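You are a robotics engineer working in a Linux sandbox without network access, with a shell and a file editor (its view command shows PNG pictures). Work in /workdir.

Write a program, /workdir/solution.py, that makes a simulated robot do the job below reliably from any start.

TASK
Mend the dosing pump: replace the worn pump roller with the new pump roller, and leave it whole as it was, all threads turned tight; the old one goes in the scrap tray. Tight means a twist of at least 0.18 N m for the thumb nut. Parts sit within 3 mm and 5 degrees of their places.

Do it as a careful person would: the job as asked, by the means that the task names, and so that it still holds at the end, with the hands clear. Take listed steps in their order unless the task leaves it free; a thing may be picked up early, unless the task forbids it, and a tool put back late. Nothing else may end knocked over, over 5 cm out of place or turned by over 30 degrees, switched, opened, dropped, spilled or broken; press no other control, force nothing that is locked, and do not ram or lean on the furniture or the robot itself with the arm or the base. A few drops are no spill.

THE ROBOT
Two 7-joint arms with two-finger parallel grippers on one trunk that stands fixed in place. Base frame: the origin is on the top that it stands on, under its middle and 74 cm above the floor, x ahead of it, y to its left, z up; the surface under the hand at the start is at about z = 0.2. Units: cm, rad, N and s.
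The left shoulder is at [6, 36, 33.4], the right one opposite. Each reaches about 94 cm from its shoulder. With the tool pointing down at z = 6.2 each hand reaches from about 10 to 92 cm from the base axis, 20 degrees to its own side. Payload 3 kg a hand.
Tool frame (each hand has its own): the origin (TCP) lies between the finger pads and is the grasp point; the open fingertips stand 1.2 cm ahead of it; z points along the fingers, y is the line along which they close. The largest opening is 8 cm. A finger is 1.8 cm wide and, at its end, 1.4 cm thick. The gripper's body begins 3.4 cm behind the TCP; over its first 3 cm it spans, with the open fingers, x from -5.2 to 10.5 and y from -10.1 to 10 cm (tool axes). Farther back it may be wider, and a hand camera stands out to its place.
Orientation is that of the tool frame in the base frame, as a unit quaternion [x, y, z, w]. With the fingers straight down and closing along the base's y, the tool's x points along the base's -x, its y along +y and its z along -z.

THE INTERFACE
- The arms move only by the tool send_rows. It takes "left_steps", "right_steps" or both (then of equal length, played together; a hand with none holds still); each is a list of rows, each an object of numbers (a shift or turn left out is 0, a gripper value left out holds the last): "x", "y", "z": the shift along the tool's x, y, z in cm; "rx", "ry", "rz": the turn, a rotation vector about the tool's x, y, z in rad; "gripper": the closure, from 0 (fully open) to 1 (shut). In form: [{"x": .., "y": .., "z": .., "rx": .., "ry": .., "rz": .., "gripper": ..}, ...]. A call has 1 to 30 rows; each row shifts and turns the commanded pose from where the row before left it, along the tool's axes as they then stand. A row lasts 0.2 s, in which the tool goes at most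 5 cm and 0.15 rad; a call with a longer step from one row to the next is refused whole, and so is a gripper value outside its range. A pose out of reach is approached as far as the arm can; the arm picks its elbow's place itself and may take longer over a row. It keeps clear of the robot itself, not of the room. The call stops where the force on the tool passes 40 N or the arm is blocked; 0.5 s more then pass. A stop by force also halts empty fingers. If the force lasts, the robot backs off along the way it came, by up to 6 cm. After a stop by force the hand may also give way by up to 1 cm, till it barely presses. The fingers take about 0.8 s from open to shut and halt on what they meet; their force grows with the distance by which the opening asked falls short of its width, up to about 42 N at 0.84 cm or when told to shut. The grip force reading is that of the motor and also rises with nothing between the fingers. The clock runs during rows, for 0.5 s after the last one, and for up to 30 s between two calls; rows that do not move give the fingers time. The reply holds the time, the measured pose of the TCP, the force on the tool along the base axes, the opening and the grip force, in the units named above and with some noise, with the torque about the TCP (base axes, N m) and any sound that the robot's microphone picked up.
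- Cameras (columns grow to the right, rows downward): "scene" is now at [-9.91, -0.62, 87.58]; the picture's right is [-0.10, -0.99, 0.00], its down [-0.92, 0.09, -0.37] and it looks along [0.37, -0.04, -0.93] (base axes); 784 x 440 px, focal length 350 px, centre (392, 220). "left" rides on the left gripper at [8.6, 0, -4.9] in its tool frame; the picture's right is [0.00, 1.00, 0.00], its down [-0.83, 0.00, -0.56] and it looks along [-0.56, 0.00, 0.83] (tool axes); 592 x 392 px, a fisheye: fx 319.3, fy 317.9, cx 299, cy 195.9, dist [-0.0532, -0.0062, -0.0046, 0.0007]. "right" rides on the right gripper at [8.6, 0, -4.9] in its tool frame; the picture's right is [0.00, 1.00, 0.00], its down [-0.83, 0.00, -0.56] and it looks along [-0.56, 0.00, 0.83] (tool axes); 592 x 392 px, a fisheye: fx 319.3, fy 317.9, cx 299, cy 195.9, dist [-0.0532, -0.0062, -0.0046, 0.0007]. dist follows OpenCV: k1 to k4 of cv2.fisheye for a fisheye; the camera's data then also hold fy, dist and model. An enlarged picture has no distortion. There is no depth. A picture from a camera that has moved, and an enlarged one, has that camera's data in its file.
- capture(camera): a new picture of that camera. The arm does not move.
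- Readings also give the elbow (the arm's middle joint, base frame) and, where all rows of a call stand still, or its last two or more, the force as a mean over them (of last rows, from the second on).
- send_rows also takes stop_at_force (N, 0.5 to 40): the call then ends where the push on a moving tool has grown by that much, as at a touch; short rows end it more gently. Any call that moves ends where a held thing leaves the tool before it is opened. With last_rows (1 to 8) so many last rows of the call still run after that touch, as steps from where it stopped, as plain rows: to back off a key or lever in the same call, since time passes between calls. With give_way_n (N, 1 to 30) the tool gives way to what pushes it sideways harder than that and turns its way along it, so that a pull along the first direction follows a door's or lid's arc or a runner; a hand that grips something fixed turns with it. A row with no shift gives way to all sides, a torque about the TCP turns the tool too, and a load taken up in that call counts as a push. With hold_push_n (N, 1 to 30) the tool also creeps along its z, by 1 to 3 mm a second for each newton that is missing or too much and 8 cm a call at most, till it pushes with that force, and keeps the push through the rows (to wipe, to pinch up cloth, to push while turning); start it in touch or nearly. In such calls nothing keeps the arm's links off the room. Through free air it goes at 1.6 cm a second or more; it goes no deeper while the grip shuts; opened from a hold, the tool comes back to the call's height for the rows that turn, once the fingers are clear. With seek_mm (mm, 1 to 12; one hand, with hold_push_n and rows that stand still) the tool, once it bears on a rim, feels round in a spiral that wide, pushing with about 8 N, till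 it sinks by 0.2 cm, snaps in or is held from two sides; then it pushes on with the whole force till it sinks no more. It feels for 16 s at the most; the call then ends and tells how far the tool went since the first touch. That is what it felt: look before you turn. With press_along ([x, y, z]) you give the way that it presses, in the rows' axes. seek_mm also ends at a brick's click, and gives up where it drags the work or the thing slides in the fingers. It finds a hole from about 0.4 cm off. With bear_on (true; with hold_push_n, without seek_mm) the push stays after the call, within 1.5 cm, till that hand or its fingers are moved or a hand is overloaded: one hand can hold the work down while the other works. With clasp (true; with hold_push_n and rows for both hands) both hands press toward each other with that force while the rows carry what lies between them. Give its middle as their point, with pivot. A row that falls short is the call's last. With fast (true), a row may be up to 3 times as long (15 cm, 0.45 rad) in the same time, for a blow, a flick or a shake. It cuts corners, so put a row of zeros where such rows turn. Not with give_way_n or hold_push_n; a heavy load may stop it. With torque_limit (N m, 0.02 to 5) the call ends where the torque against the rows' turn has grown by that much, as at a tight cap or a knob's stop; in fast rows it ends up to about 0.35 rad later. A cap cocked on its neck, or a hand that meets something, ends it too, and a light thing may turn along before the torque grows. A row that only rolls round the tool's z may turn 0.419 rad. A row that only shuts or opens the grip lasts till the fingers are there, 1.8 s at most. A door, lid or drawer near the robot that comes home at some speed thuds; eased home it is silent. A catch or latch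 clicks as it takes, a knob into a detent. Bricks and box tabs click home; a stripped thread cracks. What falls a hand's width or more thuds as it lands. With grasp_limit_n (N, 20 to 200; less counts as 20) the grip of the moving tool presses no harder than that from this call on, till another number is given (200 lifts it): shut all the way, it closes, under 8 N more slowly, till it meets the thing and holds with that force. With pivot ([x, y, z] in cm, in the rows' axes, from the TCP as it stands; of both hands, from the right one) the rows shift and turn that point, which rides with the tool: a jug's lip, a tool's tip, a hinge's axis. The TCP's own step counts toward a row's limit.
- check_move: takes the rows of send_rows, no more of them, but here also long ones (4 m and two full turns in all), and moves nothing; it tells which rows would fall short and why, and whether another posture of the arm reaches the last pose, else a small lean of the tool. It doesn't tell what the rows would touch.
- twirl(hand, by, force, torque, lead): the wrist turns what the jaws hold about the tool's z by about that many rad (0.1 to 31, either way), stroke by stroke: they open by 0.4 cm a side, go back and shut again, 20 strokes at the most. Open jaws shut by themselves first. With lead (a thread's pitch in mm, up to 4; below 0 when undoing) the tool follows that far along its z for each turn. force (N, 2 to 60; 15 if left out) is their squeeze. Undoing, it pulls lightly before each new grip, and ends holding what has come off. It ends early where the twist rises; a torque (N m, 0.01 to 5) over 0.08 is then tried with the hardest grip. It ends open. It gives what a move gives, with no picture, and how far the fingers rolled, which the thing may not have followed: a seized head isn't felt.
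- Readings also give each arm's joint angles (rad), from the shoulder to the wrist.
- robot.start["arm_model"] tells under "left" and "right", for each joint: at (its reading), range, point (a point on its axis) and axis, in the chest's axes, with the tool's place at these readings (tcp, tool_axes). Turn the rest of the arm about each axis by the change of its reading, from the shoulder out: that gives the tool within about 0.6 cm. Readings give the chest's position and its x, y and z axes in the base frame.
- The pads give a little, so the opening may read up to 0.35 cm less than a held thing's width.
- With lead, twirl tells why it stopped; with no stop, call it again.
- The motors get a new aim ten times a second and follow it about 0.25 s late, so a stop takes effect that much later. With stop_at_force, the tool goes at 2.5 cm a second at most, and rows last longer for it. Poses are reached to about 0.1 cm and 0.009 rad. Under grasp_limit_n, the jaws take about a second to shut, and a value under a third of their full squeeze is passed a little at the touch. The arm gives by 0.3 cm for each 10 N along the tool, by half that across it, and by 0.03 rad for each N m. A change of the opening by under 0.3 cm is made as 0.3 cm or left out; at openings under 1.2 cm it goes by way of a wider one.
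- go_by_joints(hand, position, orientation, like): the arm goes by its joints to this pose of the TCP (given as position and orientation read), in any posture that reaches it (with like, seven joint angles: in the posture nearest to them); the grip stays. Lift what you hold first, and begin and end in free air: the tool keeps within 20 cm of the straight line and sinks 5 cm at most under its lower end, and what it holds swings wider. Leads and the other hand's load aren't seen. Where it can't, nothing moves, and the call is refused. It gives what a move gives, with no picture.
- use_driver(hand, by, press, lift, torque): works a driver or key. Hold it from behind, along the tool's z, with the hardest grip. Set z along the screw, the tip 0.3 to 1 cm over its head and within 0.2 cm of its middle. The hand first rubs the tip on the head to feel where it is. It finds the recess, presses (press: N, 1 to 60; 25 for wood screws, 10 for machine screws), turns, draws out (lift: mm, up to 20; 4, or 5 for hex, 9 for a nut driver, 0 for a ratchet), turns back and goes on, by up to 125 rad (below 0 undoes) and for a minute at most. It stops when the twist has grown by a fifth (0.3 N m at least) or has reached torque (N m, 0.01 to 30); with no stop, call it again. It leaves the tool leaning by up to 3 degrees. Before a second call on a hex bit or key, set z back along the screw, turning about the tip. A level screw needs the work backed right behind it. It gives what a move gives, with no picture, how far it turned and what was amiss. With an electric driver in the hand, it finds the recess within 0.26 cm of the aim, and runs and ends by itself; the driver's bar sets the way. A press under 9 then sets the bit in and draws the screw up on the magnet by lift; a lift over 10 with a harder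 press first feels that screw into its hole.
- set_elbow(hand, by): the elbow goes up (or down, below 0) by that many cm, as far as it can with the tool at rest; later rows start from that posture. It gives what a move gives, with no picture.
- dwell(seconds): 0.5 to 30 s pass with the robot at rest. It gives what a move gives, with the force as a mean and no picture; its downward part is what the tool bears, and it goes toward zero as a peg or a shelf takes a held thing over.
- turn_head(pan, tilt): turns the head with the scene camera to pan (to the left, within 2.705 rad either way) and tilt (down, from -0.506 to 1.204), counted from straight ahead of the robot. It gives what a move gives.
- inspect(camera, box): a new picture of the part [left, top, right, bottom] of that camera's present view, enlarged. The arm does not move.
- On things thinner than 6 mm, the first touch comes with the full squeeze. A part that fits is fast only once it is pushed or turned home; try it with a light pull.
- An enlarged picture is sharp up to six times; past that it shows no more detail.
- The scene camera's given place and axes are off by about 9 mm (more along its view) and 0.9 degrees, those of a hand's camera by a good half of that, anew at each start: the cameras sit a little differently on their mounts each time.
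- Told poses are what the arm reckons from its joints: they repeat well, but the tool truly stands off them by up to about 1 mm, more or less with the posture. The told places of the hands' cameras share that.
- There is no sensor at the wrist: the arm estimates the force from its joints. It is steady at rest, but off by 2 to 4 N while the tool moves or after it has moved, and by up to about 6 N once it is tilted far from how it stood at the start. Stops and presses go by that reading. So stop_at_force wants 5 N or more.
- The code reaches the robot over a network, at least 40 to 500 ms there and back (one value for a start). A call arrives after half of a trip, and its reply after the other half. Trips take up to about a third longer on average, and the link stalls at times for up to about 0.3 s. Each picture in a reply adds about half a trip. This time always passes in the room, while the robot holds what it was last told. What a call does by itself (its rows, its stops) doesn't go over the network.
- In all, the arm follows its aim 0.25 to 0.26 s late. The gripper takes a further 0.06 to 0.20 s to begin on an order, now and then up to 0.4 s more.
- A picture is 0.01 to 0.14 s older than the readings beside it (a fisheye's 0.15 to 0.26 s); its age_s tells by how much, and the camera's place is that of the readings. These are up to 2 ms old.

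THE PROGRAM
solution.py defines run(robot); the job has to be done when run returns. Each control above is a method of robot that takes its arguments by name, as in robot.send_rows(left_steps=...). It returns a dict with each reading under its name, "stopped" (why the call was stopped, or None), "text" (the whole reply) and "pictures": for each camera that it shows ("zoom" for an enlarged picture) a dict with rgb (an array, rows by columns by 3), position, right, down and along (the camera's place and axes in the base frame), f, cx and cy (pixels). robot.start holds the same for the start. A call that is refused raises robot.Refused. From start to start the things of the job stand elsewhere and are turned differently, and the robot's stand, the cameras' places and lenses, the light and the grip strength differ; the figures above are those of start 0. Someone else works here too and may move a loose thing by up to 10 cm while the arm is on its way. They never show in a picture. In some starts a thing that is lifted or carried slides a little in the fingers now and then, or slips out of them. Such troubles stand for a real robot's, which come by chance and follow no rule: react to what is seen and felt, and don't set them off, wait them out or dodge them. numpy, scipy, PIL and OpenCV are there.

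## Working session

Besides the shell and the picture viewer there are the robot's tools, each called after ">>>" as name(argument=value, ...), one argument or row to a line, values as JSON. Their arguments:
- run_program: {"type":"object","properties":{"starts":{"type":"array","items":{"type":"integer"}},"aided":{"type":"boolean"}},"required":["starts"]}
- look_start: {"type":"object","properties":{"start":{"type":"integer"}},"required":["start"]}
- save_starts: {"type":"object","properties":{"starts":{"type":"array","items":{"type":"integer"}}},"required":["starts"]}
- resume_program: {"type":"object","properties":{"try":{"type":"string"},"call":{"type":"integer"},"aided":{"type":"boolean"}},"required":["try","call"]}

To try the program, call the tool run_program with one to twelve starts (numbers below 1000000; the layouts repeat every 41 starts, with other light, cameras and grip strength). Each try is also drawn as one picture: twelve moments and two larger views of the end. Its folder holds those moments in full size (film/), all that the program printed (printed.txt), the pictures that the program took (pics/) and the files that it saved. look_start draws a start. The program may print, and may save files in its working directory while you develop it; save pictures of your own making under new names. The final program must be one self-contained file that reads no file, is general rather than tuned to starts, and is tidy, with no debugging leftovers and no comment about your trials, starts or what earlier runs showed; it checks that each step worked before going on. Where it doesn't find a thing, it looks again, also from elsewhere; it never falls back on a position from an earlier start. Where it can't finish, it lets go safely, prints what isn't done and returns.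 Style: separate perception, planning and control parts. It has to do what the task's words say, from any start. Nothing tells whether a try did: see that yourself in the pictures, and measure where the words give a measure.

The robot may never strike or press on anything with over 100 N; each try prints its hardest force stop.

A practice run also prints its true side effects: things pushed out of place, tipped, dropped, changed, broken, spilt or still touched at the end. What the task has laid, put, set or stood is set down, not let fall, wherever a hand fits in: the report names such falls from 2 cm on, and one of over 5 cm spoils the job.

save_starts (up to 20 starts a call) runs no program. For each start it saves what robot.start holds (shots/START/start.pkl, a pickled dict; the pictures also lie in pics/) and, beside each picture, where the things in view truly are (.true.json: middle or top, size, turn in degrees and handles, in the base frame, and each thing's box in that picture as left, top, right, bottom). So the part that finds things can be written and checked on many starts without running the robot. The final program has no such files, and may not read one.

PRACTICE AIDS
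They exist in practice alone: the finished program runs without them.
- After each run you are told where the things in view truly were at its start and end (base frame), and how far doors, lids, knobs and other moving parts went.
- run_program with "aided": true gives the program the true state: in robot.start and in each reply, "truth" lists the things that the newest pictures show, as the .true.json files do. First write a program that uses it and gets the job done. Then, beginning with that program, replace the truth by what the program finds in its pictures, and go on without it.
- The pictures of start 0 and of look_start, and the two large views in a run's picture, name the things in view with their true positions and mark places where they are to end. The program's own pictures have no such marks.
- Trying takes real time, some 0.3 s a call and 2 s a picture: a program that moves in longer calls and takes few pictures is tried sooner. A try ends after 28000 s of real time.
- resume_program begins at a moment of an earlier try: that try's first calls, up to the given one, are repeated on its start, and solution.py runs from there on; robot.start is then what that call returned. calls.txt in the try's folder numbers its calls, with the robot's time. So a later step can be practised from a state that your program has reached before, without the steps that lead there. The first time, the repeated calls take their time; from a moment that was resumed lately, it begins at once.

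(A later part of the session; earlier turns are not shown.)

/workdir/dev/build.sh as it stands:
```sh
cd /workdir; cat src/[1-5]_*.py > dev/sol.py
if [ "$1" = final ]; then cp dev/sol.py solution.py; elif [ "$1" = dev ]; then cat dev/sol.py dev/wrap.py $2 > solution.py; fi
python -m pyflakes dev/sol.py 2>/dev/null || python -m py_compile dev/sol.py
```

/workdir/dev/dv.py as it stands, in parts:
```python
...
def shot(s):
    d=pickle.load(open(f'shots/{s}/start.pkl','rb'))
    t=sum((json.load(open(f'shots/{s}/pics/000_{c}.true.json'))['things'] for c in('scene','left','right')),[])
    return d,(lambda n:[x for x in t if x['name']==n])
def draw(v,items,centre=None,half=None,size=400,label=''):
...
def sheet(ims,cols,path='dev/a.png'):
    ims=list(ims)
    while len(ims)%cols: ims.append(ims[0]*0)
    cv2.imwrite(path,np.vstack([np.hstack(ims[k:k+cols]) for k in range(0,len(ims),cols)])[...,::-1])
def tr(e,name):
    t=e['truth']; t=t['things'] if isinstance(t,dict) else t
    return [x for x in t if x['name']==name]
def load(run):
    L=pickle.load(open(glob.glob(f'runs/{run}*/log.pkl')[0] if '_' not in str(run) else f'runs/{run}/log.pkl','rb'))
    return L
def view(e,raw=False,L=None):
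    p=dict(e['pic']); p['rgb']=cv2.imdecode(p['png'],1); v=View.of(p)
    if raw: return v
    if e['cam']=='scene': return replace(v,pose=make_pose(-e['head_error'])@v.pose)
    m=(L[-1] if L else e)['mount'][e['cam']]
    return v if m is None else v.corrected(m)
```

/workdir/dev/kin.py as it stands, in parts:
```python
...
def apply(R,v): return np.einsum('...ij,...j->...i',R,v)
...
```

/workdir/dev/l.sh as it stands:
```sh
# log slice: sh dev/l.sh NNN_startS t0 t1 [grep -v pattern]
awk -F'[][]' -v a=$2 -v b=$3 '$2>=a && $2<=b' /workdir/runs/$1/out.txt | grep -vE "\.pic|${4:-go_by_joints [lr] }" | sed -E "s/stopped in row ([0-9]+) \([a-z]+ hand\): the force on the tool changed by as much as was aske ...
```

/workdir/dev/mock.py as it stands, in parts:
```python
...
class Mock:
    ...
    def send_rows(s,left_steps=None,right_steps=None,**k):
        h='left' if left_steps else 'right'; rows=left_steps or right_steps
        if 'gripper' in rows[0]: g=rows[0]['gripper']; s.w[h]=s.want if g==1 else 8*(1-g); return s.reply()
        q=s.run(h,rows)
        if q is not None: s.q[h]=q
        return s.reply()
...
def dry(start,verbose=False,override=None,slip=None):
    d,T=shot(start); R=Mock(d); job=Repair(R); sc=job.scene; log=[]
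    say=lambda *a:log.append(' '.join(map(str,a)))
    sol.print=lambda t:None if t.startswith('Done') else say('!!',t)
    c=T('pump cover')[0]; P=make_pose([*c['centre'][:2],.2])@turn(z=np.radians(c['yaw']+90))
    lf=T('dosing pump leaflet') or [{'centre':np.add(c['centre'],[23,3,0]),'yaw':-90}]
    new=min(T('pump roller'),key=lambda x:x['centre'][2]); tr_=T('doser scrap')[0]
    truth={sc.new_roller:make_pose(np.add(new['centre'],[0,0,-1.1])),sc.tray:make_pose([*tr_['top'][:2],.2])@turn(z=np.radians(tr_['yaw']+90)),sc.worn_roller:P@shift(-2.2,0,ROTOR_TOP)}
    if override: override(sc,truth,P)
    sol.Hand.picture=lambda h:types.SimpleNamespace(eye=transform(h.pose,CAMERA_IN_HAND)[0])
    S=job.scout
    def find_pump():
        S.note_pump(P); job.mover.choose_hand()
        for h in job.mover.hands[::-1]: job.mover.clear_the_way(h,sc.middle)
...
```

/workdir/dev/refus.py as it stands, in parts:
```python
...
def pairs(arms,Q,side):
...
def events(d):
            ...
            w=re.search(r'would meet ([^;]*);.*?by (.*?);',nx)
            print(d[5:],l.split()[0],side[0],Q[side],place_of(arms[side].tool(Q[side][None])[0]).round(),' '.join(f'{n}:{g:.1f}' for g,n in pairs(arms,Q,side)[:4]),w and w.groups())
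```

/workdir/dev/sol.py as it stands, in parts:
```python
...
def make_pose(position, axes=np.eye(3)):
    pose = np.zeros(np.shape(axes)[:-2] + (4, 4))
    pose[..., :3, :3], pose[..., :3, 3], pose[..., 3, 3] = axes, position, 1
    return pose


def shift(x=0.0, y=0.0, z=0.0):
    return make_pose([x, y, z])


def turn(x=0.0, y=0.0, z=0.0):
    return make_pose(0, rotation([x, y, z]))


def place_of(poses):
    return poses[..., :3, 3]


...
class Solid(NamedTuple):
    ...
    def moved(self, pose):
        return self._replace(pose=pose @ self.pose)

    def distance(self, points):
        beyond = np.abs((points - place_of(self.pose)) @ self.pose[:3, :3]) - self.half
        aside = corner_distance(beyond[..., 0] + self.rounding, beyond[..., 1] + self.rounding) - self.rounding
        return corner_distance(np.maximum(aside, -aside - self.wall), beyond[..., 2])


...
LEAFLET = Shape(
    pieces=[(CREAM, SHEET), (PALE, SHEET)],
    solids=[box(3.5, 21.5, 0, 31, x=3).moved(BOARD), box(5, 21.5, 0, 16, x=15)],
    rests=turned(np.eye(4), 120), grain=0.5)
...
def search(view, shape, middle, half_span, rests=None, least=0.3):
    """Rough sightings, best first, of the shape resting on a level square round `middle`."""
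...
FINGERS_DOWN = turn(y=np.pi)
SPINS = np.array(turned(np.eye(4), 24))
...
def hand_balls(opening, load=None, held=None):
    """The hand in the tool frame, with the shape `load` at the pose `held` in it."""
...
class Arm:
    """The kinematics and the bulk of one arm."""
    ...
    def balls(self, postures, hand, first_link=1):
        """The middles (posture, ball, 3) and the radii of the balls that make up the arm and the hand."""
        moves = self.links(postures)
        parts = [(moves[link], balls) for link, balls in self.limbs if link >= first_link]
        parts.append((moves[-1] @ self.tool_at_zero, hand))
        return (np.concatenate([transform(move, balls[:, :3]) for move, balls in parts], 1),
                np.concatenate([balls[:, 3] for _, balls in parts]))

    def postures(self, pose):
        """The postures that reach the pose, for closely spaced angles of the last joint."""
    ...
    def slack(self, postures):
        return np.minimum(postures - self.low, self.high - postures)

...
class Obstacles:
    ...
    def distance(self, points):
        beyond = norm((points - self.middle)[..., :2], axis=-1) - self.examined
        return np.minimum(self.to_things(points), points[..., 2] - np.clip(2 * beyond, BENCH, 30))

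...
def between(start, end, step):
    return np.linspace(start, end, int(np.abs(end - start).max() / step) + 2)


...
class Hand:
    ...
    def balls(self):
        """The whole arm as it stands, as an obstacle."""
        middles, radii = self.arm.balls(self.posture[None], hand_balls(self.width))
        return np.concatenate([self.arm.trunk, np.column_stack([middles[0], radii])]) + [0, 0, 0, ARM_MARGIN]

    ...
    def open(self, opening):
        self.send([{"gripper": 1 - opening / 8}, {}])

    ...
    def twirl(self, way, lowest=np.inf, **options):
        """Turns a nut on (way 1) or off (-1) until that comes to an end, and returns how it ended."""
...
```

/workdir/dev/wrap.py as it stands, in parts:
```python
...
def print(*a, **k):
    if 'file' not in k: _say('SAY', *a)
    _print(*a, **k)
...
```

```bash
cd /workdir && sed -n '519,531p;566,574p;600,607p' runs/014_start4/out.txt | grep -v pic\ [0-9]*\ l | cut -c1-220; ls runs/014_start4/film; cat > dev/t16.py <<'EOF'
import sys; sys.path.insert(0,'dev')
from refus import *
for k,l,arms,Q,side,nx in events('runs/'+sys.argv[1]):
    t=int(l[1:l.index(']')])
    if float(sys.argv[2])<=t<=float(sys.argv[3]): print(t,Q[side],' '.join(f'{n}:{g:.1f}' for g,n in pairs(arms,Q,side)[:4]))
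from dv import load,tr
L=load(sys.argv[1]); last=None
for i,e in enumerate(L):
    x=tr(e,'dosing pump leaflet')
    if x and x[0]['centre']!=last: last=x[0]['centre']; print(i,last)
EOF
python dev/t16.py 014_start4 1225 1245; sed -n 1,14p runs/014_start4/out.txt | cut -c1-200
```

```text
[1220]    .526 send_rows l 4 {} [32.57 57.41 14.39] F [-1.1 -1.1 -1.5] Mz -0.01 w 2.44 q [-2.82  0.52  1.89  2.9  -1.07  0.54 -2.74]   
[1220]    REFUSED go_by_joints it found no way there; nothing moved {'hand': 'left', 'position': [30.922576315752725, 51.51960233025378, 13.543399589410228], 'orientation': [0.9921223406525117, 0.12522089622299348, -0.00
[1221]    .529 send_rows l 4 {} [30.96 51.5  13.54] F [-0.2 -1.1  0.5] Mz -0.08 w 2.44 q [-2.83  0.59  1.99  2.98 -0.96  0.67 -2.81]   
[1222] check_load: first thumb nut sc 0.88 held [ 0.14 -0.01  3.04] -0.2 [31.1  51.55 12.3 ] lean 0.2 ERR [ 0.1   0.05 -0.  ] truetilt 0 (pic 111, cpu 0.1)
[1224]    .532 send_rows l 3 {'stop_at_force': 12.0} [30.94 51.48 12.06] F [ 0.3 -0.1  0.6] Mz 0.02 w 2.44 q [-2.82  0.46  1.98  2.99 -0.92  0.54 -2.84]   
[1225] check_load: first thumb nut sc 0.87 held [ 0.15 -0.01  3.04] -0.2 [31.08 51.52 10.83] lean 0.2 ERR [0.08 0.02 0.03] truetilt 0 (pic 112, cpu 0.1)
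[1226]    .535 send_rows l 1 {'stop_at_force': 12.0} [30.96 51.48 11.79] F [-0.2 -0.3  0.6] Mz 0.02 w 2.44 q [-2.8   0.45  1.96  2.99 -0.91  0.53 -2.85]   
[1228]    .536 send_rows l 19 {'stop_at_force': 6.0} [30.89 51.47 11.01] F [-1.8 -0.9 -0.3] Mz 0.04 w 2.44 q [-2.79  0.39  1.96  2.99 -0.88  0.47 -2.87]  STOP stopped in row 9 (left hand): the force on the tool changed b
[1242]    .537 twirl l 0 {'by': 18.85, 'force': 25, 'lead': 1.0, 'torque': 0.3} [30.96 51.68 11.01] F [-9.2 17.2 -0.1] Mz -0.11 w 2.55 q [-2.65  0.55  1.73  2.95 -0.89  0.59 -0.83] 1.082 STOP the arm was blocked; the com
[1243]    .538 send_rows l 2 {} [30.97 51.67 11.1 ] F [-1.3  1.1  0.3] Mz -0.13 w 3.53 q [-2.66  0.56  1.72  2.95 -0.87  0.59 -0.81]  STOP stopped in row 1 (left hand): the force on the tool passed its limit at 58 N (the
[1245]    .539 send_rows l 5 {'stop_at_force': 35} [30.99 51.96 13.47] F [-0.7 -0.4 -0.8] Mz -0.16 w 2.55 q [-2.73  0.72  1.8   2.93 -0.92  0.77 -0.77]   
[1293]    .577 send_rows l 3 {'stop_at_force': 12.0} [31.09 51.43 12.14] F [-0.8  0.5  0. ] Mz 0.01 w 2.49 q [-2.8   0.47  1.97  2.99 -0.94  0.56  1.38]   
[1294]    .578 send_rows l 1 {'stop_at_force': 12.0} [30.98 51.37 12.03] F [-0.8  0.1 -0.9] Mz -0.02 w 2.49 q [-2.82  0.45  1.99  2.99 -0.92  0.54  1.37]   
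[1295] check_load: first thumb nut sc 0.81 held [-0.12  0.02  3.07] -0.0 [30.98 51.5  10.77] lean 0.1 ERR [-0.02 -0.    0.07] truetilt 3 (pic 119, cpu 0.1)
[1296]    .581 send_rows l 1 {'stop_at_force': 12.0} [31.08 51.39 11.81] F [-1.6 -1.3 -0.8] Mz 0.0 w 2.49 q [-2.79  0.44  1.97  2.99 -0.9   0.53  1.36]   
[1299]    .582 send_rows l 19 {'stop_at_force': 6.0} [31.01 51.4  11.03] F [-1.3 -2.  -0.6] Mz 0.02 w 2.49 q [-2.77  0.39  1.94  2.99 -0.92  0.47  1.37]  STOP stopped in row 11 (left hand): the force on the tool changed 
[1301]    .583 twirl l 0 {'by': 18.85, 'force': 25, 'lead': 1.0, 'torque': 0.3} [31.01 51.4  11.03] F [-1.  -1.6 -0.7] Mz 0.02 w 2.52 q [-2.77  0.39  1.94  2.99 -0.92  0.47  1.37] 0.0 STOP the wrist has no room to roll 
[1302]    .584 send_rows l 2 {} [31.05 51.37 11.04] F [-0.1  0.1 -0.2] Mz 0.02 w 3.7 q [-2.77  0.39  1.94  2.99 -0.91  0.47  1.37]   
[1304]    .585 send_rows l 6 {'stop_at_force': 35} [31.04 51.39 13.52] F [-0.6 -0.6 -1.2] Mz -0.16 w 3.7 q [-2.83  0.58  2.    2.98 -0.95  0.66  1.39]   
[1337]    REFUSED go_by_joints it found no way there; nothing moved {'hand': 'left', 'position': [30.996271799563694, 51.50934443089543, 14.203288124520164], 'orientation': [0.9989404813352776, 0.04602080778999771, 5.059
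[1339]    .615 send_rows l 4 {} [31.01 51.47 14.22] F [-2.  -0.1 -1.1] Mz -0.02 w 3.7 q [ 0.35 -0.68 -1.19  2.98 -1.02  0.76 -2.93]   
[1340] confirm: first thumb nut [0.05 0.01 0.  ] sc 0.94 [31.05 51.52  9.7 ] lean 0.0 ERR [0.05 0.02 0.  ] truetilt 0 (pic 122, cpu 0.0)
[1341]    .618 send_rows l 4 {'stop_at_force': 12.0} [31.04 51.51 12.54] F [-0.5 -0.9 -0.1] Mz 0.1 w 3.7 q [ 0.35 -0.53 -1.2   2.98 -0.98  0.61 -2.96]   
[1343]    .619 send_rows l 4 {'stop_at_force': 12.0} [31.04 51.53 11.01] F [-1.1 -0.2 -0.3] Mz 0.04 w 3.7 q [ 0.38 -0.4  -1.22  2.99 -0.94  0.46 -2.98]   
[1378]    .620 twirl l 0 {'by': -18.85, 'force': 25, 'lead': -1.0} [31.   51.75 11.12] F [-0.2 -0.5 -0.1] Mz -0.06 w 0.0 q [ 0.38 -0.4  -1.22  2.98 -0.92  0.48 -1.26] -4.904 STOP the grip shut on nothing 
[1379]    .621 send_rows l 2 {} [31.   51.75 11.12] F [-0.1 -0.5 -0.3] Mz -0.06 w 3.7 q [ 0.38 -0.4  -1.22  2.98 -0.92  0.47 -1.26]   
00_0s.png
01_33s.png
02_58s.png
03_94s.png
04_132s.png
05_244s.png
06_462s.png
07_837s.png
08_1147s.png
09_1528s.png
10_1720s.png
11_1974s.png
1226 [-2.8   0.45  1.96  2.99 -0.91  0.53 -2.85] fore2/sh:0.6 hand/foreside:4.7 hand/fore2:5.3 foreside/sh:5.3
1228 [-2.79  0.39  1.96  2.99 -0.88  0.47 -2.87] fore2/sh:0.6 hand/foreside:4.8 foreside/sh:5.1 hand/fore2:5.3
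1242 [-2.65  0.55  1.73  2.95 -0.89  0.59 -0.83] fore2/sh:1.3 hand/fore2:4.0 foreside/sh:6.2 cam/foreside:6.3
1243 [-2.66  0.56  1.72  2.95 -0.87  0.59 -0.81] fore2/sh:1.2 hand/fore2:4.0 foreside/sh:6.1 cam/foreside:6.3
1245 [-2.73  0.72  1.8   2.93 -0.92  0.77 -0.77] fore2/sh:2.0 hand/fore2:4.2 cam/foreside:6.2 hand/foreside:6.8
0 [54.5, 49.1, 13.5]
[0]    .pic 0 zoom
[0] joint_way: 9 rise 60 from [ 0.09 -0.93 -0.38  2.82 -0.32  1.23 -0.04] to [ 2.64 -0.2   0.    2.1   0.    1.24 -0.8 ] (pic 0, cpu 0.1)
[4]    .2 go_by_joints l 0 {} [42.18 32.48 46.32] F [ 0.4  0.7 -0.2] Mz -0.21 w 8.01 q [ 0.57 -0.75 -0.39  2.38 -0.17  1.36 -0.07]   
[5]    .3 go_by_joints l 0 {} [40.9  13.92 60.34] F [0.8 1.2 0.5] Mz -0.12 w 8.01 q [ 1.11 -0.59 -0.44  1.94 -0.04  1.5  -0.1 ]   
[8]    .4 go_by_joints l 0 {} [26.73 -1.78 73.38] F [0.  0.4 0.3] Mz -0.14 w 8.01 q [ 1.58 -0.41 -0.44  1.51  0.12  1.64 -0.13]   
[9]    .5 go_by_joints l 0 {} [ 3.2  -5.57 84.68] F [0.2 0.8 0.1] Mz -0.04 w 8.01 q [ 2.07 -0.25 -0.45  1.07  0.25  1.78 -0.15]   
[9]    REFUSED go_by_joints it found no way there; nothing moved {'hand': 'left', 'position': [-18.795575349915108, 7.421708683756755, 92.82694368134479], 'orientation': [0.8892863580203793, 0.2782424
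[9]    check_move: left hand would fall short: row 3, 4, 5, 6, 7, 8 (row 3: the arm would meet the robot's body; short by 1.3 cm and 0.035 rad; no clear posture reaches the last pose from here)
[9] SAY Trying again, as the left arm was stopped: it finds no way.
[9]    .pic 1 zoom
[9]    .pic 2 zoom
[9]    .pic 3 zoom
[14]    .pic 4 scene
[14]    .pic 5 zoom
```

View /workdir/runs/014_start4/film.png

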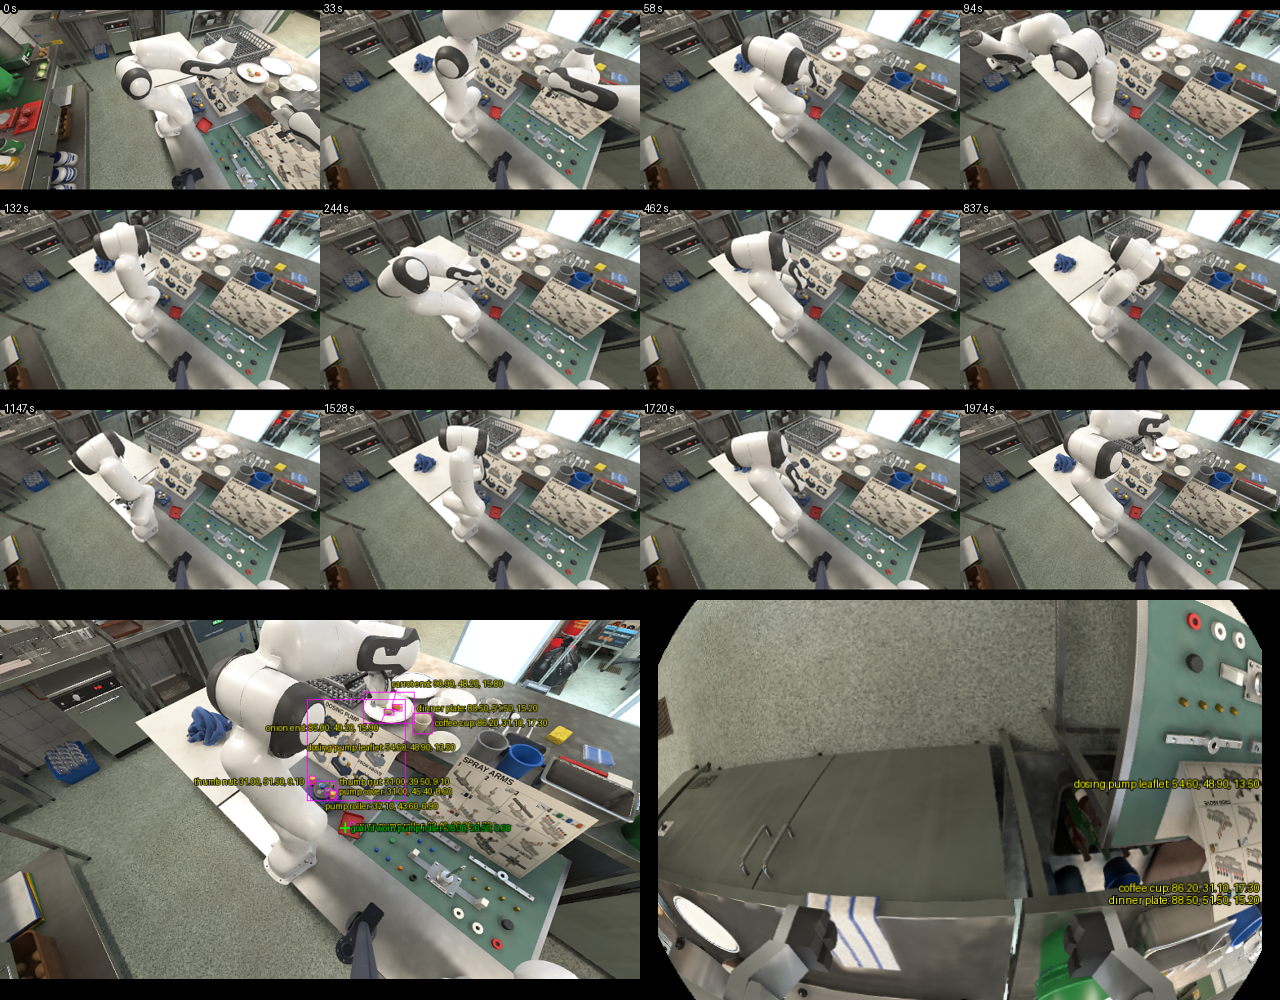

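```bash
cd /workdir && cat > dev/t17.py <<'EOF'
import sys; sys.path.insert(0,'dev')
from refus import *
from dv import shot
print(sorted({tuple(shot(s)[1]('pump cover')[0]['centre'][:2]) for s in range(30)}))
st=pickle.load(open('shots/28/start.pkl','rb')); arms={k:Arm(st,k) for k in('left','right')}; a=arms['left']
for d in (25.5,29.4):
    T=make_pose([6+d,36,10.8])@FINGERS_DOWN
    P=np.concatenate([a.postures(T@s) for s in SPINS[::6]]); P=P[(P[:,1]>0)&(P[:,4]>0)]
    print('d',d); last=None
    for q in P[np.argsort(P[:,4])]:
        if last is None or np.abs(q-last)[3:6].max()>.25:
            last=q; g=[]
            for q7 in np.linspace(-3.3,1.7,6):
                q[6]=q7; g.append([x for x in pairs(arms,{'left':q,'right':np.array(st['right_joint angles'])*[0,1,1,1,1,1,1]},'left')][0])
            print(q[:6],'slack',a.slack(q)[:6].min().round(2),' '.join(f'{n[:6]}:{x:.1f}' for x,n in g))
EOF
python dev/t17.py
```

```text
[(21.0, 10.5), (26.0, 10.5), (31.0, 10.5), (31.0, 15.5), (31.0, 20.5), (31.0, 35.5), (31.0, 45.5), (53.4, -44.9)]
d 25.5
[-1.23  0.44  1.47  2.75  2.2  -0.55] slack 0.02 hand/f:5.4 hand/f:3.6 hand/f:2.8 hand/f:5.2 hand/f:3.7 hand/f:2.6
[-1.11  0.29  1.31  2.69  2.47 -0.46] slack 0.12 hand/f:5.4 hand/f:3.6 hand/f:2.8 hand/f:5.2 hand/f:3.7 hand/f:2.6
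[-0.89  0.19  1.02  2.66  2.72 -0.42] slack 0.14 hand/f:5.4 hand/f:3.6 hand/f:2.8 hand/f:5.2 hand/f:3.7 hand/f:2.6
d 29.4
[ 2.39  0.28 -2.18  3.02  0.69  0.37] slack 0.02 foresi:-0.2 foresi:-0.2 foresi:-0.2 foresi:-0.2 foresi:-0.2 foresi:-0.2
[ 2.18  0.39 -1.9   2.99  0.94  0.47] slack 0.05 foresi:-2.4 foresi:-2.4 foresi:-2.4 foresi:-2.4 foresi:-2.4 foresi:-2.4
[ 2.04  0.65 -1.69  2.95  1.22  0.69] slack 0.09 foresi:-2.9 foresi:-2.9 foresi:-2.9 foresi:-2.9 foresi:-2.9 foresi:-2.9
[ 2.    0.93 -1.6   2.93  1.38  0.95] slack 0.11 foresi:-2.5 foresi:-2.5 foresi:-2.5 foresi:-2.5 foresi:-2.5 foresi:-2.5
[ 2.03  1.68 -1.47  2.92  1.69  1.66] slack 0.05 upper/:-6.6 upper/:-6.6 upper/:-6.6 upper/:-6.6 upper/:-6.6 upper/:-6.6
[-1.02  0.42  1.22  2.59  2.33 -0.55] slack 0.02 hand/f:5.4 hand/f:3.6 hand/f:2.8 hand/f:5.2 hand/f:3.7 hand/f:2.6
[-0.82  0.3   0.96  2.54  2.59 -0.48] slack 0.09 hand/f:5.4 hand/f:3.6 hand/f:2.8 hand/f:5.2 hand/f:3.7 hand/f:2.6
```

```bash
cd /workdir && grep -n twirl runs/014_start28/calls.txt | head -3; grep -B3 -m1 twirl runs/014_start28/out.txt | cut -c1-200; cat > solution.py <<'EOF'
import numpy as np
from scipy.spatial.transform import Rotation
np.set_printoptions(precision=2, suppress=True, linewidth=200)
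def run(robot):
    out = open('out.txt', 'w')
    def show(tag, r):
        g = lambda n: np.array(r['left_' + n])
        print(f"[{r['time_s']:.1f}]", tag, g('position'), 'F', g('ft_force'), 'w', g('width'), 'q', g('joint angles'), r.get('fingers rolled', ''), r['stopped'] or '', file=out, flush=True)
        return r
    r = show('start', robot.start)
    p0 = np.array(r['left_position'])
    def back(r, z, q7):
        R = Rotation.from_quat(r['left_orientation'])
        a = q7 - r['left_joint angles'][6]; n = int(abs(a) / .4) + 1
        d = R.inv().apply(np.append(p0[:2], z) - r['left_position']); e = R.inv().apply(np.cross(R.apply([0, 0, 1]), [0, 0, -1]))
        rows = [dict(x=d[0], y=d[1], z=d[2], rx=e[0], ry=e[1])] + [dict(rz=a / n)] * n
        return show(' back', robot.send_rows(left_steps=[{k: float(v) for k, v in x.items()} for x in rows]))
    total = 0
    for i in range(40):
        r = back(r, p0[2] + total / 62.8, 0.2)
        r = show('undo', robot.twirl(hand='left', by=-2.0, force=25, lead=-1.0)); total += abs(r['fingers rolled'])
        if i == 0: print(r['text'], file=out)
        if r['stopped'] or total > 46: break
    print('total', total, file=out)
    if r['left_width'] < 3:
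        r = show('down', robot.send_rows(left_steps=[dict(z=.1)] * 12, stop_at_force=6))
        r = show('open', robot.send_rows(left_steps=[dict(gripper=.53), {}]))
    z = r['left_position'][2]; total = 0
    for i in range(40):
        r = back(r, max(z - total / 62.8, 10.4), -1.8)
        r = show('tighten', robot.twirl(hand='left', by=2.0, force=25, lead=1.0, torque=0.3)); total += abs(r['fingers rolled'])
        if r['stopped']: break
    print('total', total, r['text'], file=out)
EOF
```

```text
107:107 218.5 s twirl
111:111 295.8 s twirl
114:114 371.3 s twirl
[145] confirm: first thumb nut [ 0.01 -0.    0.  ] sc 0.86 [31.01 41.55  9.09] lean 0.0 ERR [ 0.01  0.05 -0.01] truetilt 0 (pic 29, cpu 0.0)
[146]    .105 send_rows l 4 {'stop_at_force': 12.0} [31.03 41.57 11.95] F [ 0.3 -0.3  0.3] Mz 0.05 w 3.67 q [-1.48  0.34  1.47  2.7   2.41 -0.52 -0.78]   
[148]    .106 send_rows l 4 {'stop_at_force': 12.0} [31.   41.52 10.33] F [ 0.6 -0.5 -0.8] Mz 0.14 w 3.67 q [-1.33  0.35  1.33  2.71  2.34 -0.48 -0.69]   
[218]    .107 twirl l 0 {'by': -18.85, 'force': 25, 'lead': -1.0} [30.98 41.55 10.42] F [ 0.   0.2 -1. ] Mz -0.01 w 3.88 q [-0.9   0.17  0.75  2.63  2.87 -0.39  2.06] -6.458  
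```

>>> resume_program(
  try="014_start28",
  call=106,
  aided=true,
)

```text
start 28: the program ran to its end; ended at 521 s after 42 calls; force stops 0; side effects: none; picture: runs/015_start28/film.png
truly, at the start (base frame, cm): pump roller middle [24.0, 56.2, 1.3], turned 125.0 degrees; pump roller middle [32.1, 33.6, 6.9], turned -90.0 degrees; pump roller middle [32.1, 37.4, 6.9], turned -90.0 degrees; pump cover middle [31.0, 35.5, 8.6], turned -90.0 degrees; thumb nut middle [31.0, 41.5, 9.1], turned -90.0 degrees; thumb nut middle [31.0, 29.5, 9.1], turned -90.0 degrees; worn pump roller middle [28.8, 35.5, 6.9], turned -90.0 degrees; doser scrap top [34.9, 18.0, 0.6], turned -102.0 degrees; cutlery cup middle [83.0, -7.5, 20.3], turned -90.0 degrees; saucer middle [84.0, 8.0, 14.9], turned -90.0 degrees; flushing cap middle [41.7, 2.0, 1.0], turned -90.0 degrees; wash arm middle [48.5, -6.2, 1.5], turned -90.0 degrees; dosing pump leaflet middle [56.9, 33.7, 13.5], turned -94.0 degrees; coffee cup middle [86.2, 21.1, 17.3], turned -20.0 degrees; drive jet middle [41.7, -3.5, 1.1], turned -90.0 degrees; wash jet middle [41.7, -9.0, 1.1], turned -90.0 degrees
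truly, at the end (base frame, cm): pump roller middle [24.0, 56.2, 1.3], turned 125.0 degrees; pump roller middle [32.1, 33.6, 6.9], turned -90.0 degrees; pump roller middle [32.1, 37.4, 6.9], turned -90.0 degrees; pump cover middle [31.0, 35.5, 8.6], turned -90.0 degrees; thumb nut middle [31.0, 41.5, 9.1], turned -97.0 degrees; thumb nut middle [31.0, 29.5, 9.1], turned -90.0 degrees; worn pump roller middle [28.8, 35.5, 6.9], turned -90.0 degrees; doser scrap top [34.9, 18.0, 0.6], turned -102.0 degrees; scrap tray middle [34.9, 18.0, 1.3], turned -102.0 degrees; dosing pump leaflet middle [56.9, 33.7, 13.5], turned -94.0 degrees; wash jet middle [26.7, 2.0, 1.1], turned -90.0 degrees; flushing cap middle [41.7, 2.0, 1.0], turned -90.0 degrees; flushing cap middle [34.2, -0.5, 1.0], turned -90.0 degrees
```

```bash
cd /workdir; d=$(ls -d runs/* | tail -1); echo $d; sed -E 's/ +/ /g' $d/out.txt | cut -c1-170 | grep -vE "^(right|left|chest|head|time)"
```

```text
runs/015_start28
[147.7] start [30.99 41.52 10.35] F [ 0.6 -0.5 -0.8] w 3.67 q [-1.33 0.35 1.33 2.71 2.34 -0.48 -0.69] 
[149.1] back [31.01 41.49 10.35] F [-0.7 0.7 -0.6] w 3.67 q [-1.4 0.41 1.42 2.74 2.23 -0.52 -1.48] 
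[159.0] undo [31.02 41.53 10.25] F [-0.1 0.4 -1.1] w 3.86 q [-1.02 0.2 0.91 2.65 2.75 -0.4 -0.07] -2.007 
fingers rolled: -2.007
strokes: 2
[160.2] back [31. 41.52 10.45] F [-0.2 -1. -1.1] w 3.86 q [-1.08 0.2 0.99 2.66 2.7 -0.4 -0.28] 
[170.6] undo [31.01 41.52 10.45] F [-1.3 0. -0.3] w 3.91 q [-0.82 0.16 0.68 2.64 2.87 -0.39 1.52] -2.007 
[171.7] back [31. 41.53 10.44] F [ 0.8 -0.3 -1.5] w 3.91 q [-0.8 0.16 0.67 2.64 2.88 -0.39 2.05] 
[200.4] undo [30.96 41.47 10.4 ] F [ 0.4 0.1 -1.5] w 3.91 q [-1. 0.19 0.89 2.65 2.77 -0.4 1.02] -2.007 
[201.8] back [30.99 41.51 10.48] F [ 0.6 0.2 -0.4] w 3.91 q [-0.81 0.16 0.68 2.63 2.88 -0.4 1.72] 
[230.0] undo [31.02 41.52 10.46] F [ 0.6 -1.4 -0.1] w 3.86 q [-1.03 0.2 0.94 2.65 2.73 -0.41 0.75] -2.007 
[231.1] back [31. 41.55 10.45] F [ 0.6 0. -0.3] w 3.86 q [-0.9 0.17 0.78 2.64 2.82 -0.4 1.18] 
[255.8] undo [30.99 41.5 10.46] F [-0.5 -0.9 -0.1] w 3.86 q [-0.95 0.18 0.84 2.64 2.8 -0.4 1.08] -2.007 
[257.2] back [30.97 41.47 10.47] F [ 0.6 0.3 -0.2] w 3.86 q [-0.85 0.17 0.72 2.63 2.86 -0.4 1.9 ] 
[285.8] undo [30.99 41.52 10.55] F [ 1.1 -0.6 -0.8] w 3.9 q [-1.05 0.19 0.96 2.65 2.74 -0.41 0.88] -2.007 
[286.9] back [30.97 41.5 10.54] F [ 1.4 0.2 -0.1] w 3.9 q [-0.89 0.16 0.76 2.64 2.85 -0.4 1.44] 
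[311.3] undo [30.99 41.52 10.53] F [-0.1 -1.4 -1.3] w 3.86 q [-0.85 0.16 0.72 2.64 2.87 -0.4 1.31] -2.007 
[312.7] back [31. 41.63 10.57] F [-0.5 -0.9 -0.2] w 3.86 q [-0.83 0.16 0.7 2.63 2.86 -0.4 2.07] 
[341.2] undo [31.03 41.53 10.51] F [ 0.5 -0.7 -0.2] w 3.91 q [-1.02 0.19 0.92 2.64 2.75 -0.41 1.04] -2.007 
[342.5] back [30.97 41.53 10.62] F [ 0.8 -0.4 -0.1] w 3.91 q [-0.84 0.16 0.7 2.63 2.88 -0.4 1.73] 
[380.2] undo [31.04 41.53 10.54] F [ 0.2 -0.3 0.3] w 3.88 q [-1.12 0.21 1.04 2.66 2.67 -0.41 0.7 ] -2.007 
[381.3] back [30.95 41.51 10.68] F [-0.2 0. -0.8] w 3.88 q [-1. 0.18 0.9 2.65 2.78 -0.41 1.08] 
[412.6] undo [30.9 41.73 10.66] F [ 0.3 -6.3 -0.6] w 2.51 q [-0.93 0.16 0.77 2.63 2.88 -0.4 2.05] -0.75 the arm has no room for the strokes
total 18.813000000000002
[413.7] down [30.9 41.72 10.66] F [ 0.3 -0.8 -0.3] w 2.49 q [-0.93 0.16 0.77 2.63 2.88 -0.4 2.05] stopped in row 3 (left hand): the force on the tool changed by as much a
[414.9] open [30.9 41.72 10.66] F [ 0.3 -0.9 -0.5] w 3.78 q [-0.93 0.16 0.77 2.63 2.88 -0.4 2.05] 
[415.9] back [30.94 41.88 10.65] F [ 0.9 -0.6 -0.5] w 3.78 q [-0.93 0.17 0.77 2.63 2.88 -0.4 2.05] 
[424.0] tighten [31.35 41.52 10.72] F [-0.3 0.8 -1.3] w 3.91 q [-1.2 0.24 1.13 2.65 2.62 -0.43 0.37] 2.007 
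[425.9] back [31.05 41.61 10.59] F [ 0.2 -0.1 1.1] w 3.91 q [-0.86 0.16 0.72 2.63 2.88 -0.4 2.05] 
[434.1] tighten [31.17 41.51 10.64] F [ 0.2 -0.3 -1.6] w 3.91 q [-1.16 0.23 1.09 2.66 2.64 -0.43 0.34] 2.007 
[436.1] back [31. 41.64 10.55] F [-0.2 -0.4 0.1] w 3.91 q [-0.84 0.15 0.7 2.64 2.88 -0.39 2.05] 
[444.2] tighten [31.12 41.53 10.61] F [ 0. -0.7 0.2] w 3.88 q [-1.12 0.21 1.05 2.65 2.67 -0.42 0.3 ] 2.007 
[446.2] back [30.98 41.63 10.51] F [ 0. -0.1 -0.9] w 3.88 q [-0.87 0.16 0.73 2.64 2.86 -0.39 2.06] 
[454.3] tighten [31.11 41.51 10.54] F [ 0.2 -0.1 -0.1] w 3.86 q [-1.11 0.22 1.04 2.66 2.66 -0.42 0.31] 2.007 
[456.3] back [30.99 41.66 10.54] F [ 0.5 -0.2 -1.1] w 3.86 q [-0.83 0.16 0.69 2.64 2.88 -0.39 2.05] 
[464.4] tighten [31.1 41.51 10.58] F [-0.1 0.4 -1.7] w 3.88 q [-1.14 0.21 1.06 2.66 2.67 -0.41 0.3 ] 2.007 
[466.3] back [31.05 41.6 10.48] F [ 0.2 -0.3 -1.5] w 3.88 q [-0.81 0.16 0.67 2.63 2.88 -0.39 2.05] 
[474.4] tighten [31.03 41.59 10.52] F [ 0.9 0.8 -0.9] w 3.9 q [-1.1 0.21 1.03 2.66 2.67 -0.41 0.29] 2.007 
[476.4] back [31.01 41.47 10.47] F [ 0. 0. -0.5] w 3.9 q [-0.83 0.16 0.69 2.64 2.88 -0.39 2.05] 
[484.5] tighten [31.07 41.52 10.51] F [ 0.7 -1.2 0.1] w 3.91 q [-1.14 0.22 1.06 2.66 2.65 -0.42 0.32] 2.007 
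[486.5] back [30.98 41.5 10.41] F [ 0.1 0.8 -0.4] w 3.91 q [-0.84 0.16 0.7 2.64 2.88 -0.39 2.06] 
[494.6] tighten [31.08 41.45 10.45] F [-0.2 0.4 -1.6] w 3.9 q [-1.15 0.23 1.08 2.66 2.63 -0.42 0.35] 2.007 
[496.6] back [30.96 41.64 10.39] F [-0.1 0. -0.7] w 3.9 q [-0.84 0.16 0.69 2.63 2.88 -0.39 2.05] 
[504.7] tighten [31.11 41.52 10.35] F [-0.7 -0.7 -0.6] w 3.86 q [-1.12 0.23 1.05 2.66 2.65 -0.41 0.33] 2.007 
[506.6] back [31.04 41.73 10.45] F [-0.7 -0.4 0.3] w 3.86 q [-0.78 0.15 0.65 2.64 2.87 -0.39 2.06] 
[521.0] tighten [31.06 41.66 10.39] F [ 0.6 -0.1 -0.5] w 3.86 q [-0.92 0.17 0.81 2.64 2.79 -0.39 1.39] 0.541 the twist at the wrist rose to the torque asked for
total 18.604000000000003 time_s: 521.0
fingers rolled: 0.541
strokes: 2
stopped: the twist at the wrist rose to the torque asked for
```

```bash
cd /workdir && sh dev/build.sh dev; cat > dev/leaf.py <<'EOF'
import sys; sys.path.insert(0,'dev')
from refus import *
from dv import shot
for d in sorted(glob.glob(sys.argv[1])):
    s=int(d.split('start')[-1]); lf=shot(s%41)[1]('dosing pump leaflet')
    if not lf: continue
    T=make_pose([*lf[0]['centre'][:2],.2])@turn(z=np.radians(lf[0]['yaw']+90))@shift(-9.4)
    est=re.search(r'leaflet \[(.*?)\]',open(d+'/out.txt').read())
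    S=[x.moved(T) for x in LEAFLET.solids]; prev={}; out=[]
    for k,l,arms,Q,side,nx in events(d):
        if k!='ok': continue
        P=between(prev.get(side,Q[side]),Q[side],.1); prev[side]=Q[side]
        if 'go_by' not in l: P=P[-1:]
        m,r=arms[side].balls(P,hand_balls(4)); g=np.min([x.distance(m) for x in S],0)-r
        out.append((round(g.min(),1),l.split()[0],l.split()[2][:4],m.reshape(-1,3)[g.argmin()].round()))
    print(d,'true',place_of(T)[:2],'est',est and est[1],*[' '.join(map(str,o)) for o in sorted(out,key=lambda o:o[0])[:3]],sep=' | ')
EOF
python dev/leaf.py 'runs/014*'; sh dev/l.sh 014_start4 1378 1560 "   \.|joint_way|REFUSED|check_move" 170
```

```text
runs/014_start11 | true | [33.   15.76] | est | 33.07 15.52  0.2  | 1.8 [1330] send [33. 32. 10.] | 2.2 [914] go_b [44. -2. 29.] | 2.3 [912] go_b [39. -5. 18.]
runs/014_start17 | true | [44.51 16.97] | est | 45.88 16.92  0.2  | 1.7 [835] send [45. 27. 10.] | 1.7 [836] send [45. 27. 10.] | 1.9 [300] send [45. 19.  9.]
runs/014_start23 | true | [46.4 44.8] | est | 46.02 45.1   0.2  | 0.7 [1387] send [49. 21. 14.] | 0.8 [1385] send [49. 21. 15.] | 0.8 [1386] send [49. 21. 15.]
runs/014_start28 | true | [47.52 34.36] | est | 47.88 33.9   0.2  | 2.7 [1503] go_b [59. 19. 29.] | 2.7 [1505] go_b [59. 19. 29.] | 3.1 [81] go_b [58. 29. 27.]
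runs/014_start4 | true | [45.1 49.1] | est | 47.25 47.87  0.2  | -0.4 [1490] send [46. 61.  6.] | -0.0 [1491] send [46. 61.  6.] | -0.0 [1509] send [46. 65. 10.]
[1381] SAY Trying again, as the first thumb nut does not come off.
[1385] examine: first thumb nut False sc 0.00 [31. 51.51 9.7 ] lean 0.0 ERR [ 2.6 -13.79 8.2 ] truetilt 90 (pic 123)
[1386] sightings: first thumb nut at [31. 51.51 0.2 ] (pic 124)
[1392] sightings: first thumb nut at [31. 51.51 0.2 ] (pic 125)
[1392] sightings: first thumb nut at [49. 51.51 0.2 ] (pic 126)
[1392] sightings: first thumb nut at [40. 67.1 0.2] (pic 127)
[1392] sightings: first thumb nut at [22. 67.1 0.2] (pic 128)
[1392] sightings: first thumb nut at [13. 51.51 0.2 ] (pic 129)
[1392] sightings: first thumb nut at [22. 35.92 0.2 ] 0.28[30.4 25.6 1.4] (pic 130)
[1392] sightings: first thumb nut at [40. 35.92 0.2 ] 0.28[30.5 25.7 1.4] (pic 131)
[1413] sightings: first thumb nut at [40. 67.1 0.2] 0.54[28.4 65.3 1.4] 0.21[34.9 51.4 10. ] 0.20[35.6 48.6 7.6] (pic 132)
[1423] examine: first thumb nut True sc 0.70 [28.4 65.32 1.47] lean 89.9 ERR [ 0. 0.02 -0.03] truetilt 90 (pic 134)
[1423] plan_pick: first thumb nut left OntoStud none (pic 134)
[1423] plan_pick: first thumb nut left Aside none (pic 134)
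[1423] plan_pick: first thumb nut left Aside cost 5.3 slant -90 (pic 134)
[1440] confirm: first thumb nut [-0.08 0.06 0. ] sc 0.76 [28.32 65.39 1.47] lean 89.9 ERR [-0.08 0.09 -0.03] truetilt 90 (pic 135)
[1448] check_load: first thumb nut sc 0.81 held [0.04 1.79 0.48] -163.8 [28.35 65.31 1.45] lean 89.9 ERR [-0.05 0.01 -0.05] truetilt 89 (pic 136)
[1451] check_load: first thumb nut sc 0.80 held [0.08 1.81 0.43] -123.3 [28.33 65.27 4.66] lean 89.9 ERR [-0.07 0.07 0.06] truetilt 89 (pic 137)
[1451] sightings: scrap tray at [28.3 26.3 0.3] 0.89[30.7 25.2 1.2] (pic 138)
[1457] check_load: first thumb nut sc 0.90 held [0.12 1.81 0.43] -112.4 [36.69 64.71 4.63] lean 82.3 ERR [-0.01 0.01 0.03] truetilt 81 (pic 139)
[1473] examine: first thumb nut True sc 0.93 [37.11 65.17 1.44] lean 89.4 ERR [ 0.01 0.07 -0.06] truetilt 90 (pic 141)
[1473] plan_pick: first thumb nut left OntoStud none (pic 141)
[1473] plan_pick: first thumb nut left Aside cost 6.3 slant 65 (pic 141)
[1485] confirm: first thumb nut [-0.09 -0.12 -0. ] sc 0.94 [37.02 65.05 1.44] lean 89.4 ERR [-0.08 -0.05 -0.06] truetilt 90 (pic 142)
[1492] check_load: first thumb nut sc 0.75 held [-2.55 -0.09 1.41] 64.9 [37. 65.03 1.47] lean 89.4 ERR [-0.2 -0.07 -0.03] truetilt 90 (pic 143)
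[1495] check_load: first thumb nut sc 0.79 held [-2.51 -0.11 1.42] 64.8 [36.95 65.03 4.58] lean 89.4 ERR [-0.15 -0.07 -0.02] truetilt 90 (pic 144)
[1503] check_load: first thumb nut sc 0.84 held [-2.48 -0.11 1.4 ] 64.8 [33.92 61.71 5.36] lean 8.7 ERR [ 0.02 0.01 -0.14] truetilt 9 (pic 146)
[1521] examine: first thumb nut True sc 0.93 [33.89 62.17 2. ] lean 0.0 ERR [-0.01 0.07 -0. ] truetilt 0 (pic 148)
[1521] plan_pick: first thumb nut left OntoStud cost 1.0 slant -0 (pic 148)
[1526] confirm: first thumb nut [ 0.02 -0. 0. ] sc 0.94 [33.92 62.16 2. ] lean 0.0 ERR [ 0.02 0.06 -0. ] truetilt 0 (pic 149)
[1531] check_load: first thumb nut sc 0.83 held [-0.04 0.02 3.13] 0.3 [33.93 62.15 2.02] lean 0.0 ERR [0.03 0.05 0.02] truetilt 0 (pic 150)
[1535] check_load: first thumb nut sc 0.89 held [-0.06 0.02 3.14] 0.3 [33.91 62.13 5.11] lean 0.0 ERR [0.01 0.03 0.01] truetilt 0 (pic 151)
[1545] check_load: first thumb nut sc 0.75 held [-0.01 0.01 3.11] 0.3 [31.04 51.58 12.32] lean 0.2 ERR [0.04 0.08 0.02] truetilt 0 (pic 152)
[1548] check_load: first thumb nut sc 0.73 held [0. 0.02 3.09] 0.3 [31.04 51.59 10.81] lean 0.1 ERR [0.04 0.09 0.01] truetilt 0 (pic 153)
```

```bash
cd /workdir && cat > dev/t18.py <<'EOF'
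from dv import *
import re
def survey(run):
    L=load(run); txt=open(f'runs/{run}/out.txt').read()
    m=re.search(r'survey_pump: (\w+) .*leaflet \[(.*?)\].*pic (\d+)',txt); n=int(m[3])
    head=[e for e in L[:n] if e['cam']=='scene' and e['pic']['f']<400][-1]
    head=dict(head,head_error=L[-1]['head_error'])
    lf=next((tr(e,'dosing pump leaflet') for e in L if tr(e,'dosing pump leaflet')),None) or shot(int(run.split('start')[1])%41)[1]('dosing pump leaflet')
    T=make_pose([*lf[0]['centre'][:2],.2])@turn(z=np.radians(lf[0]['yaw']+90))@shift(-9.4)
    return view(head),[view(e,L=L) for e in L[n-4:n+1]],T,np.array(m[2].split(),float)
if __name__=='__main__':
    ims=[]
    for run in sys.argv[1:]:
        h,vs,T,est=survey(run); E=make_pose(est,T[:3,:3])
        ims.append(draw(h,[(LEAFLET,T),(LEAFLET,E)],label=run))
        for v in vs[:3]: ims.append(draw(v,[(LEAFLET,T),(LEAFLET,E)],centre=(296,196),half=296))
    sheet(ims,4)
EOF
python dev/t18.py 014_start4 014_start17 014_start23
```

```text
(no output)
```

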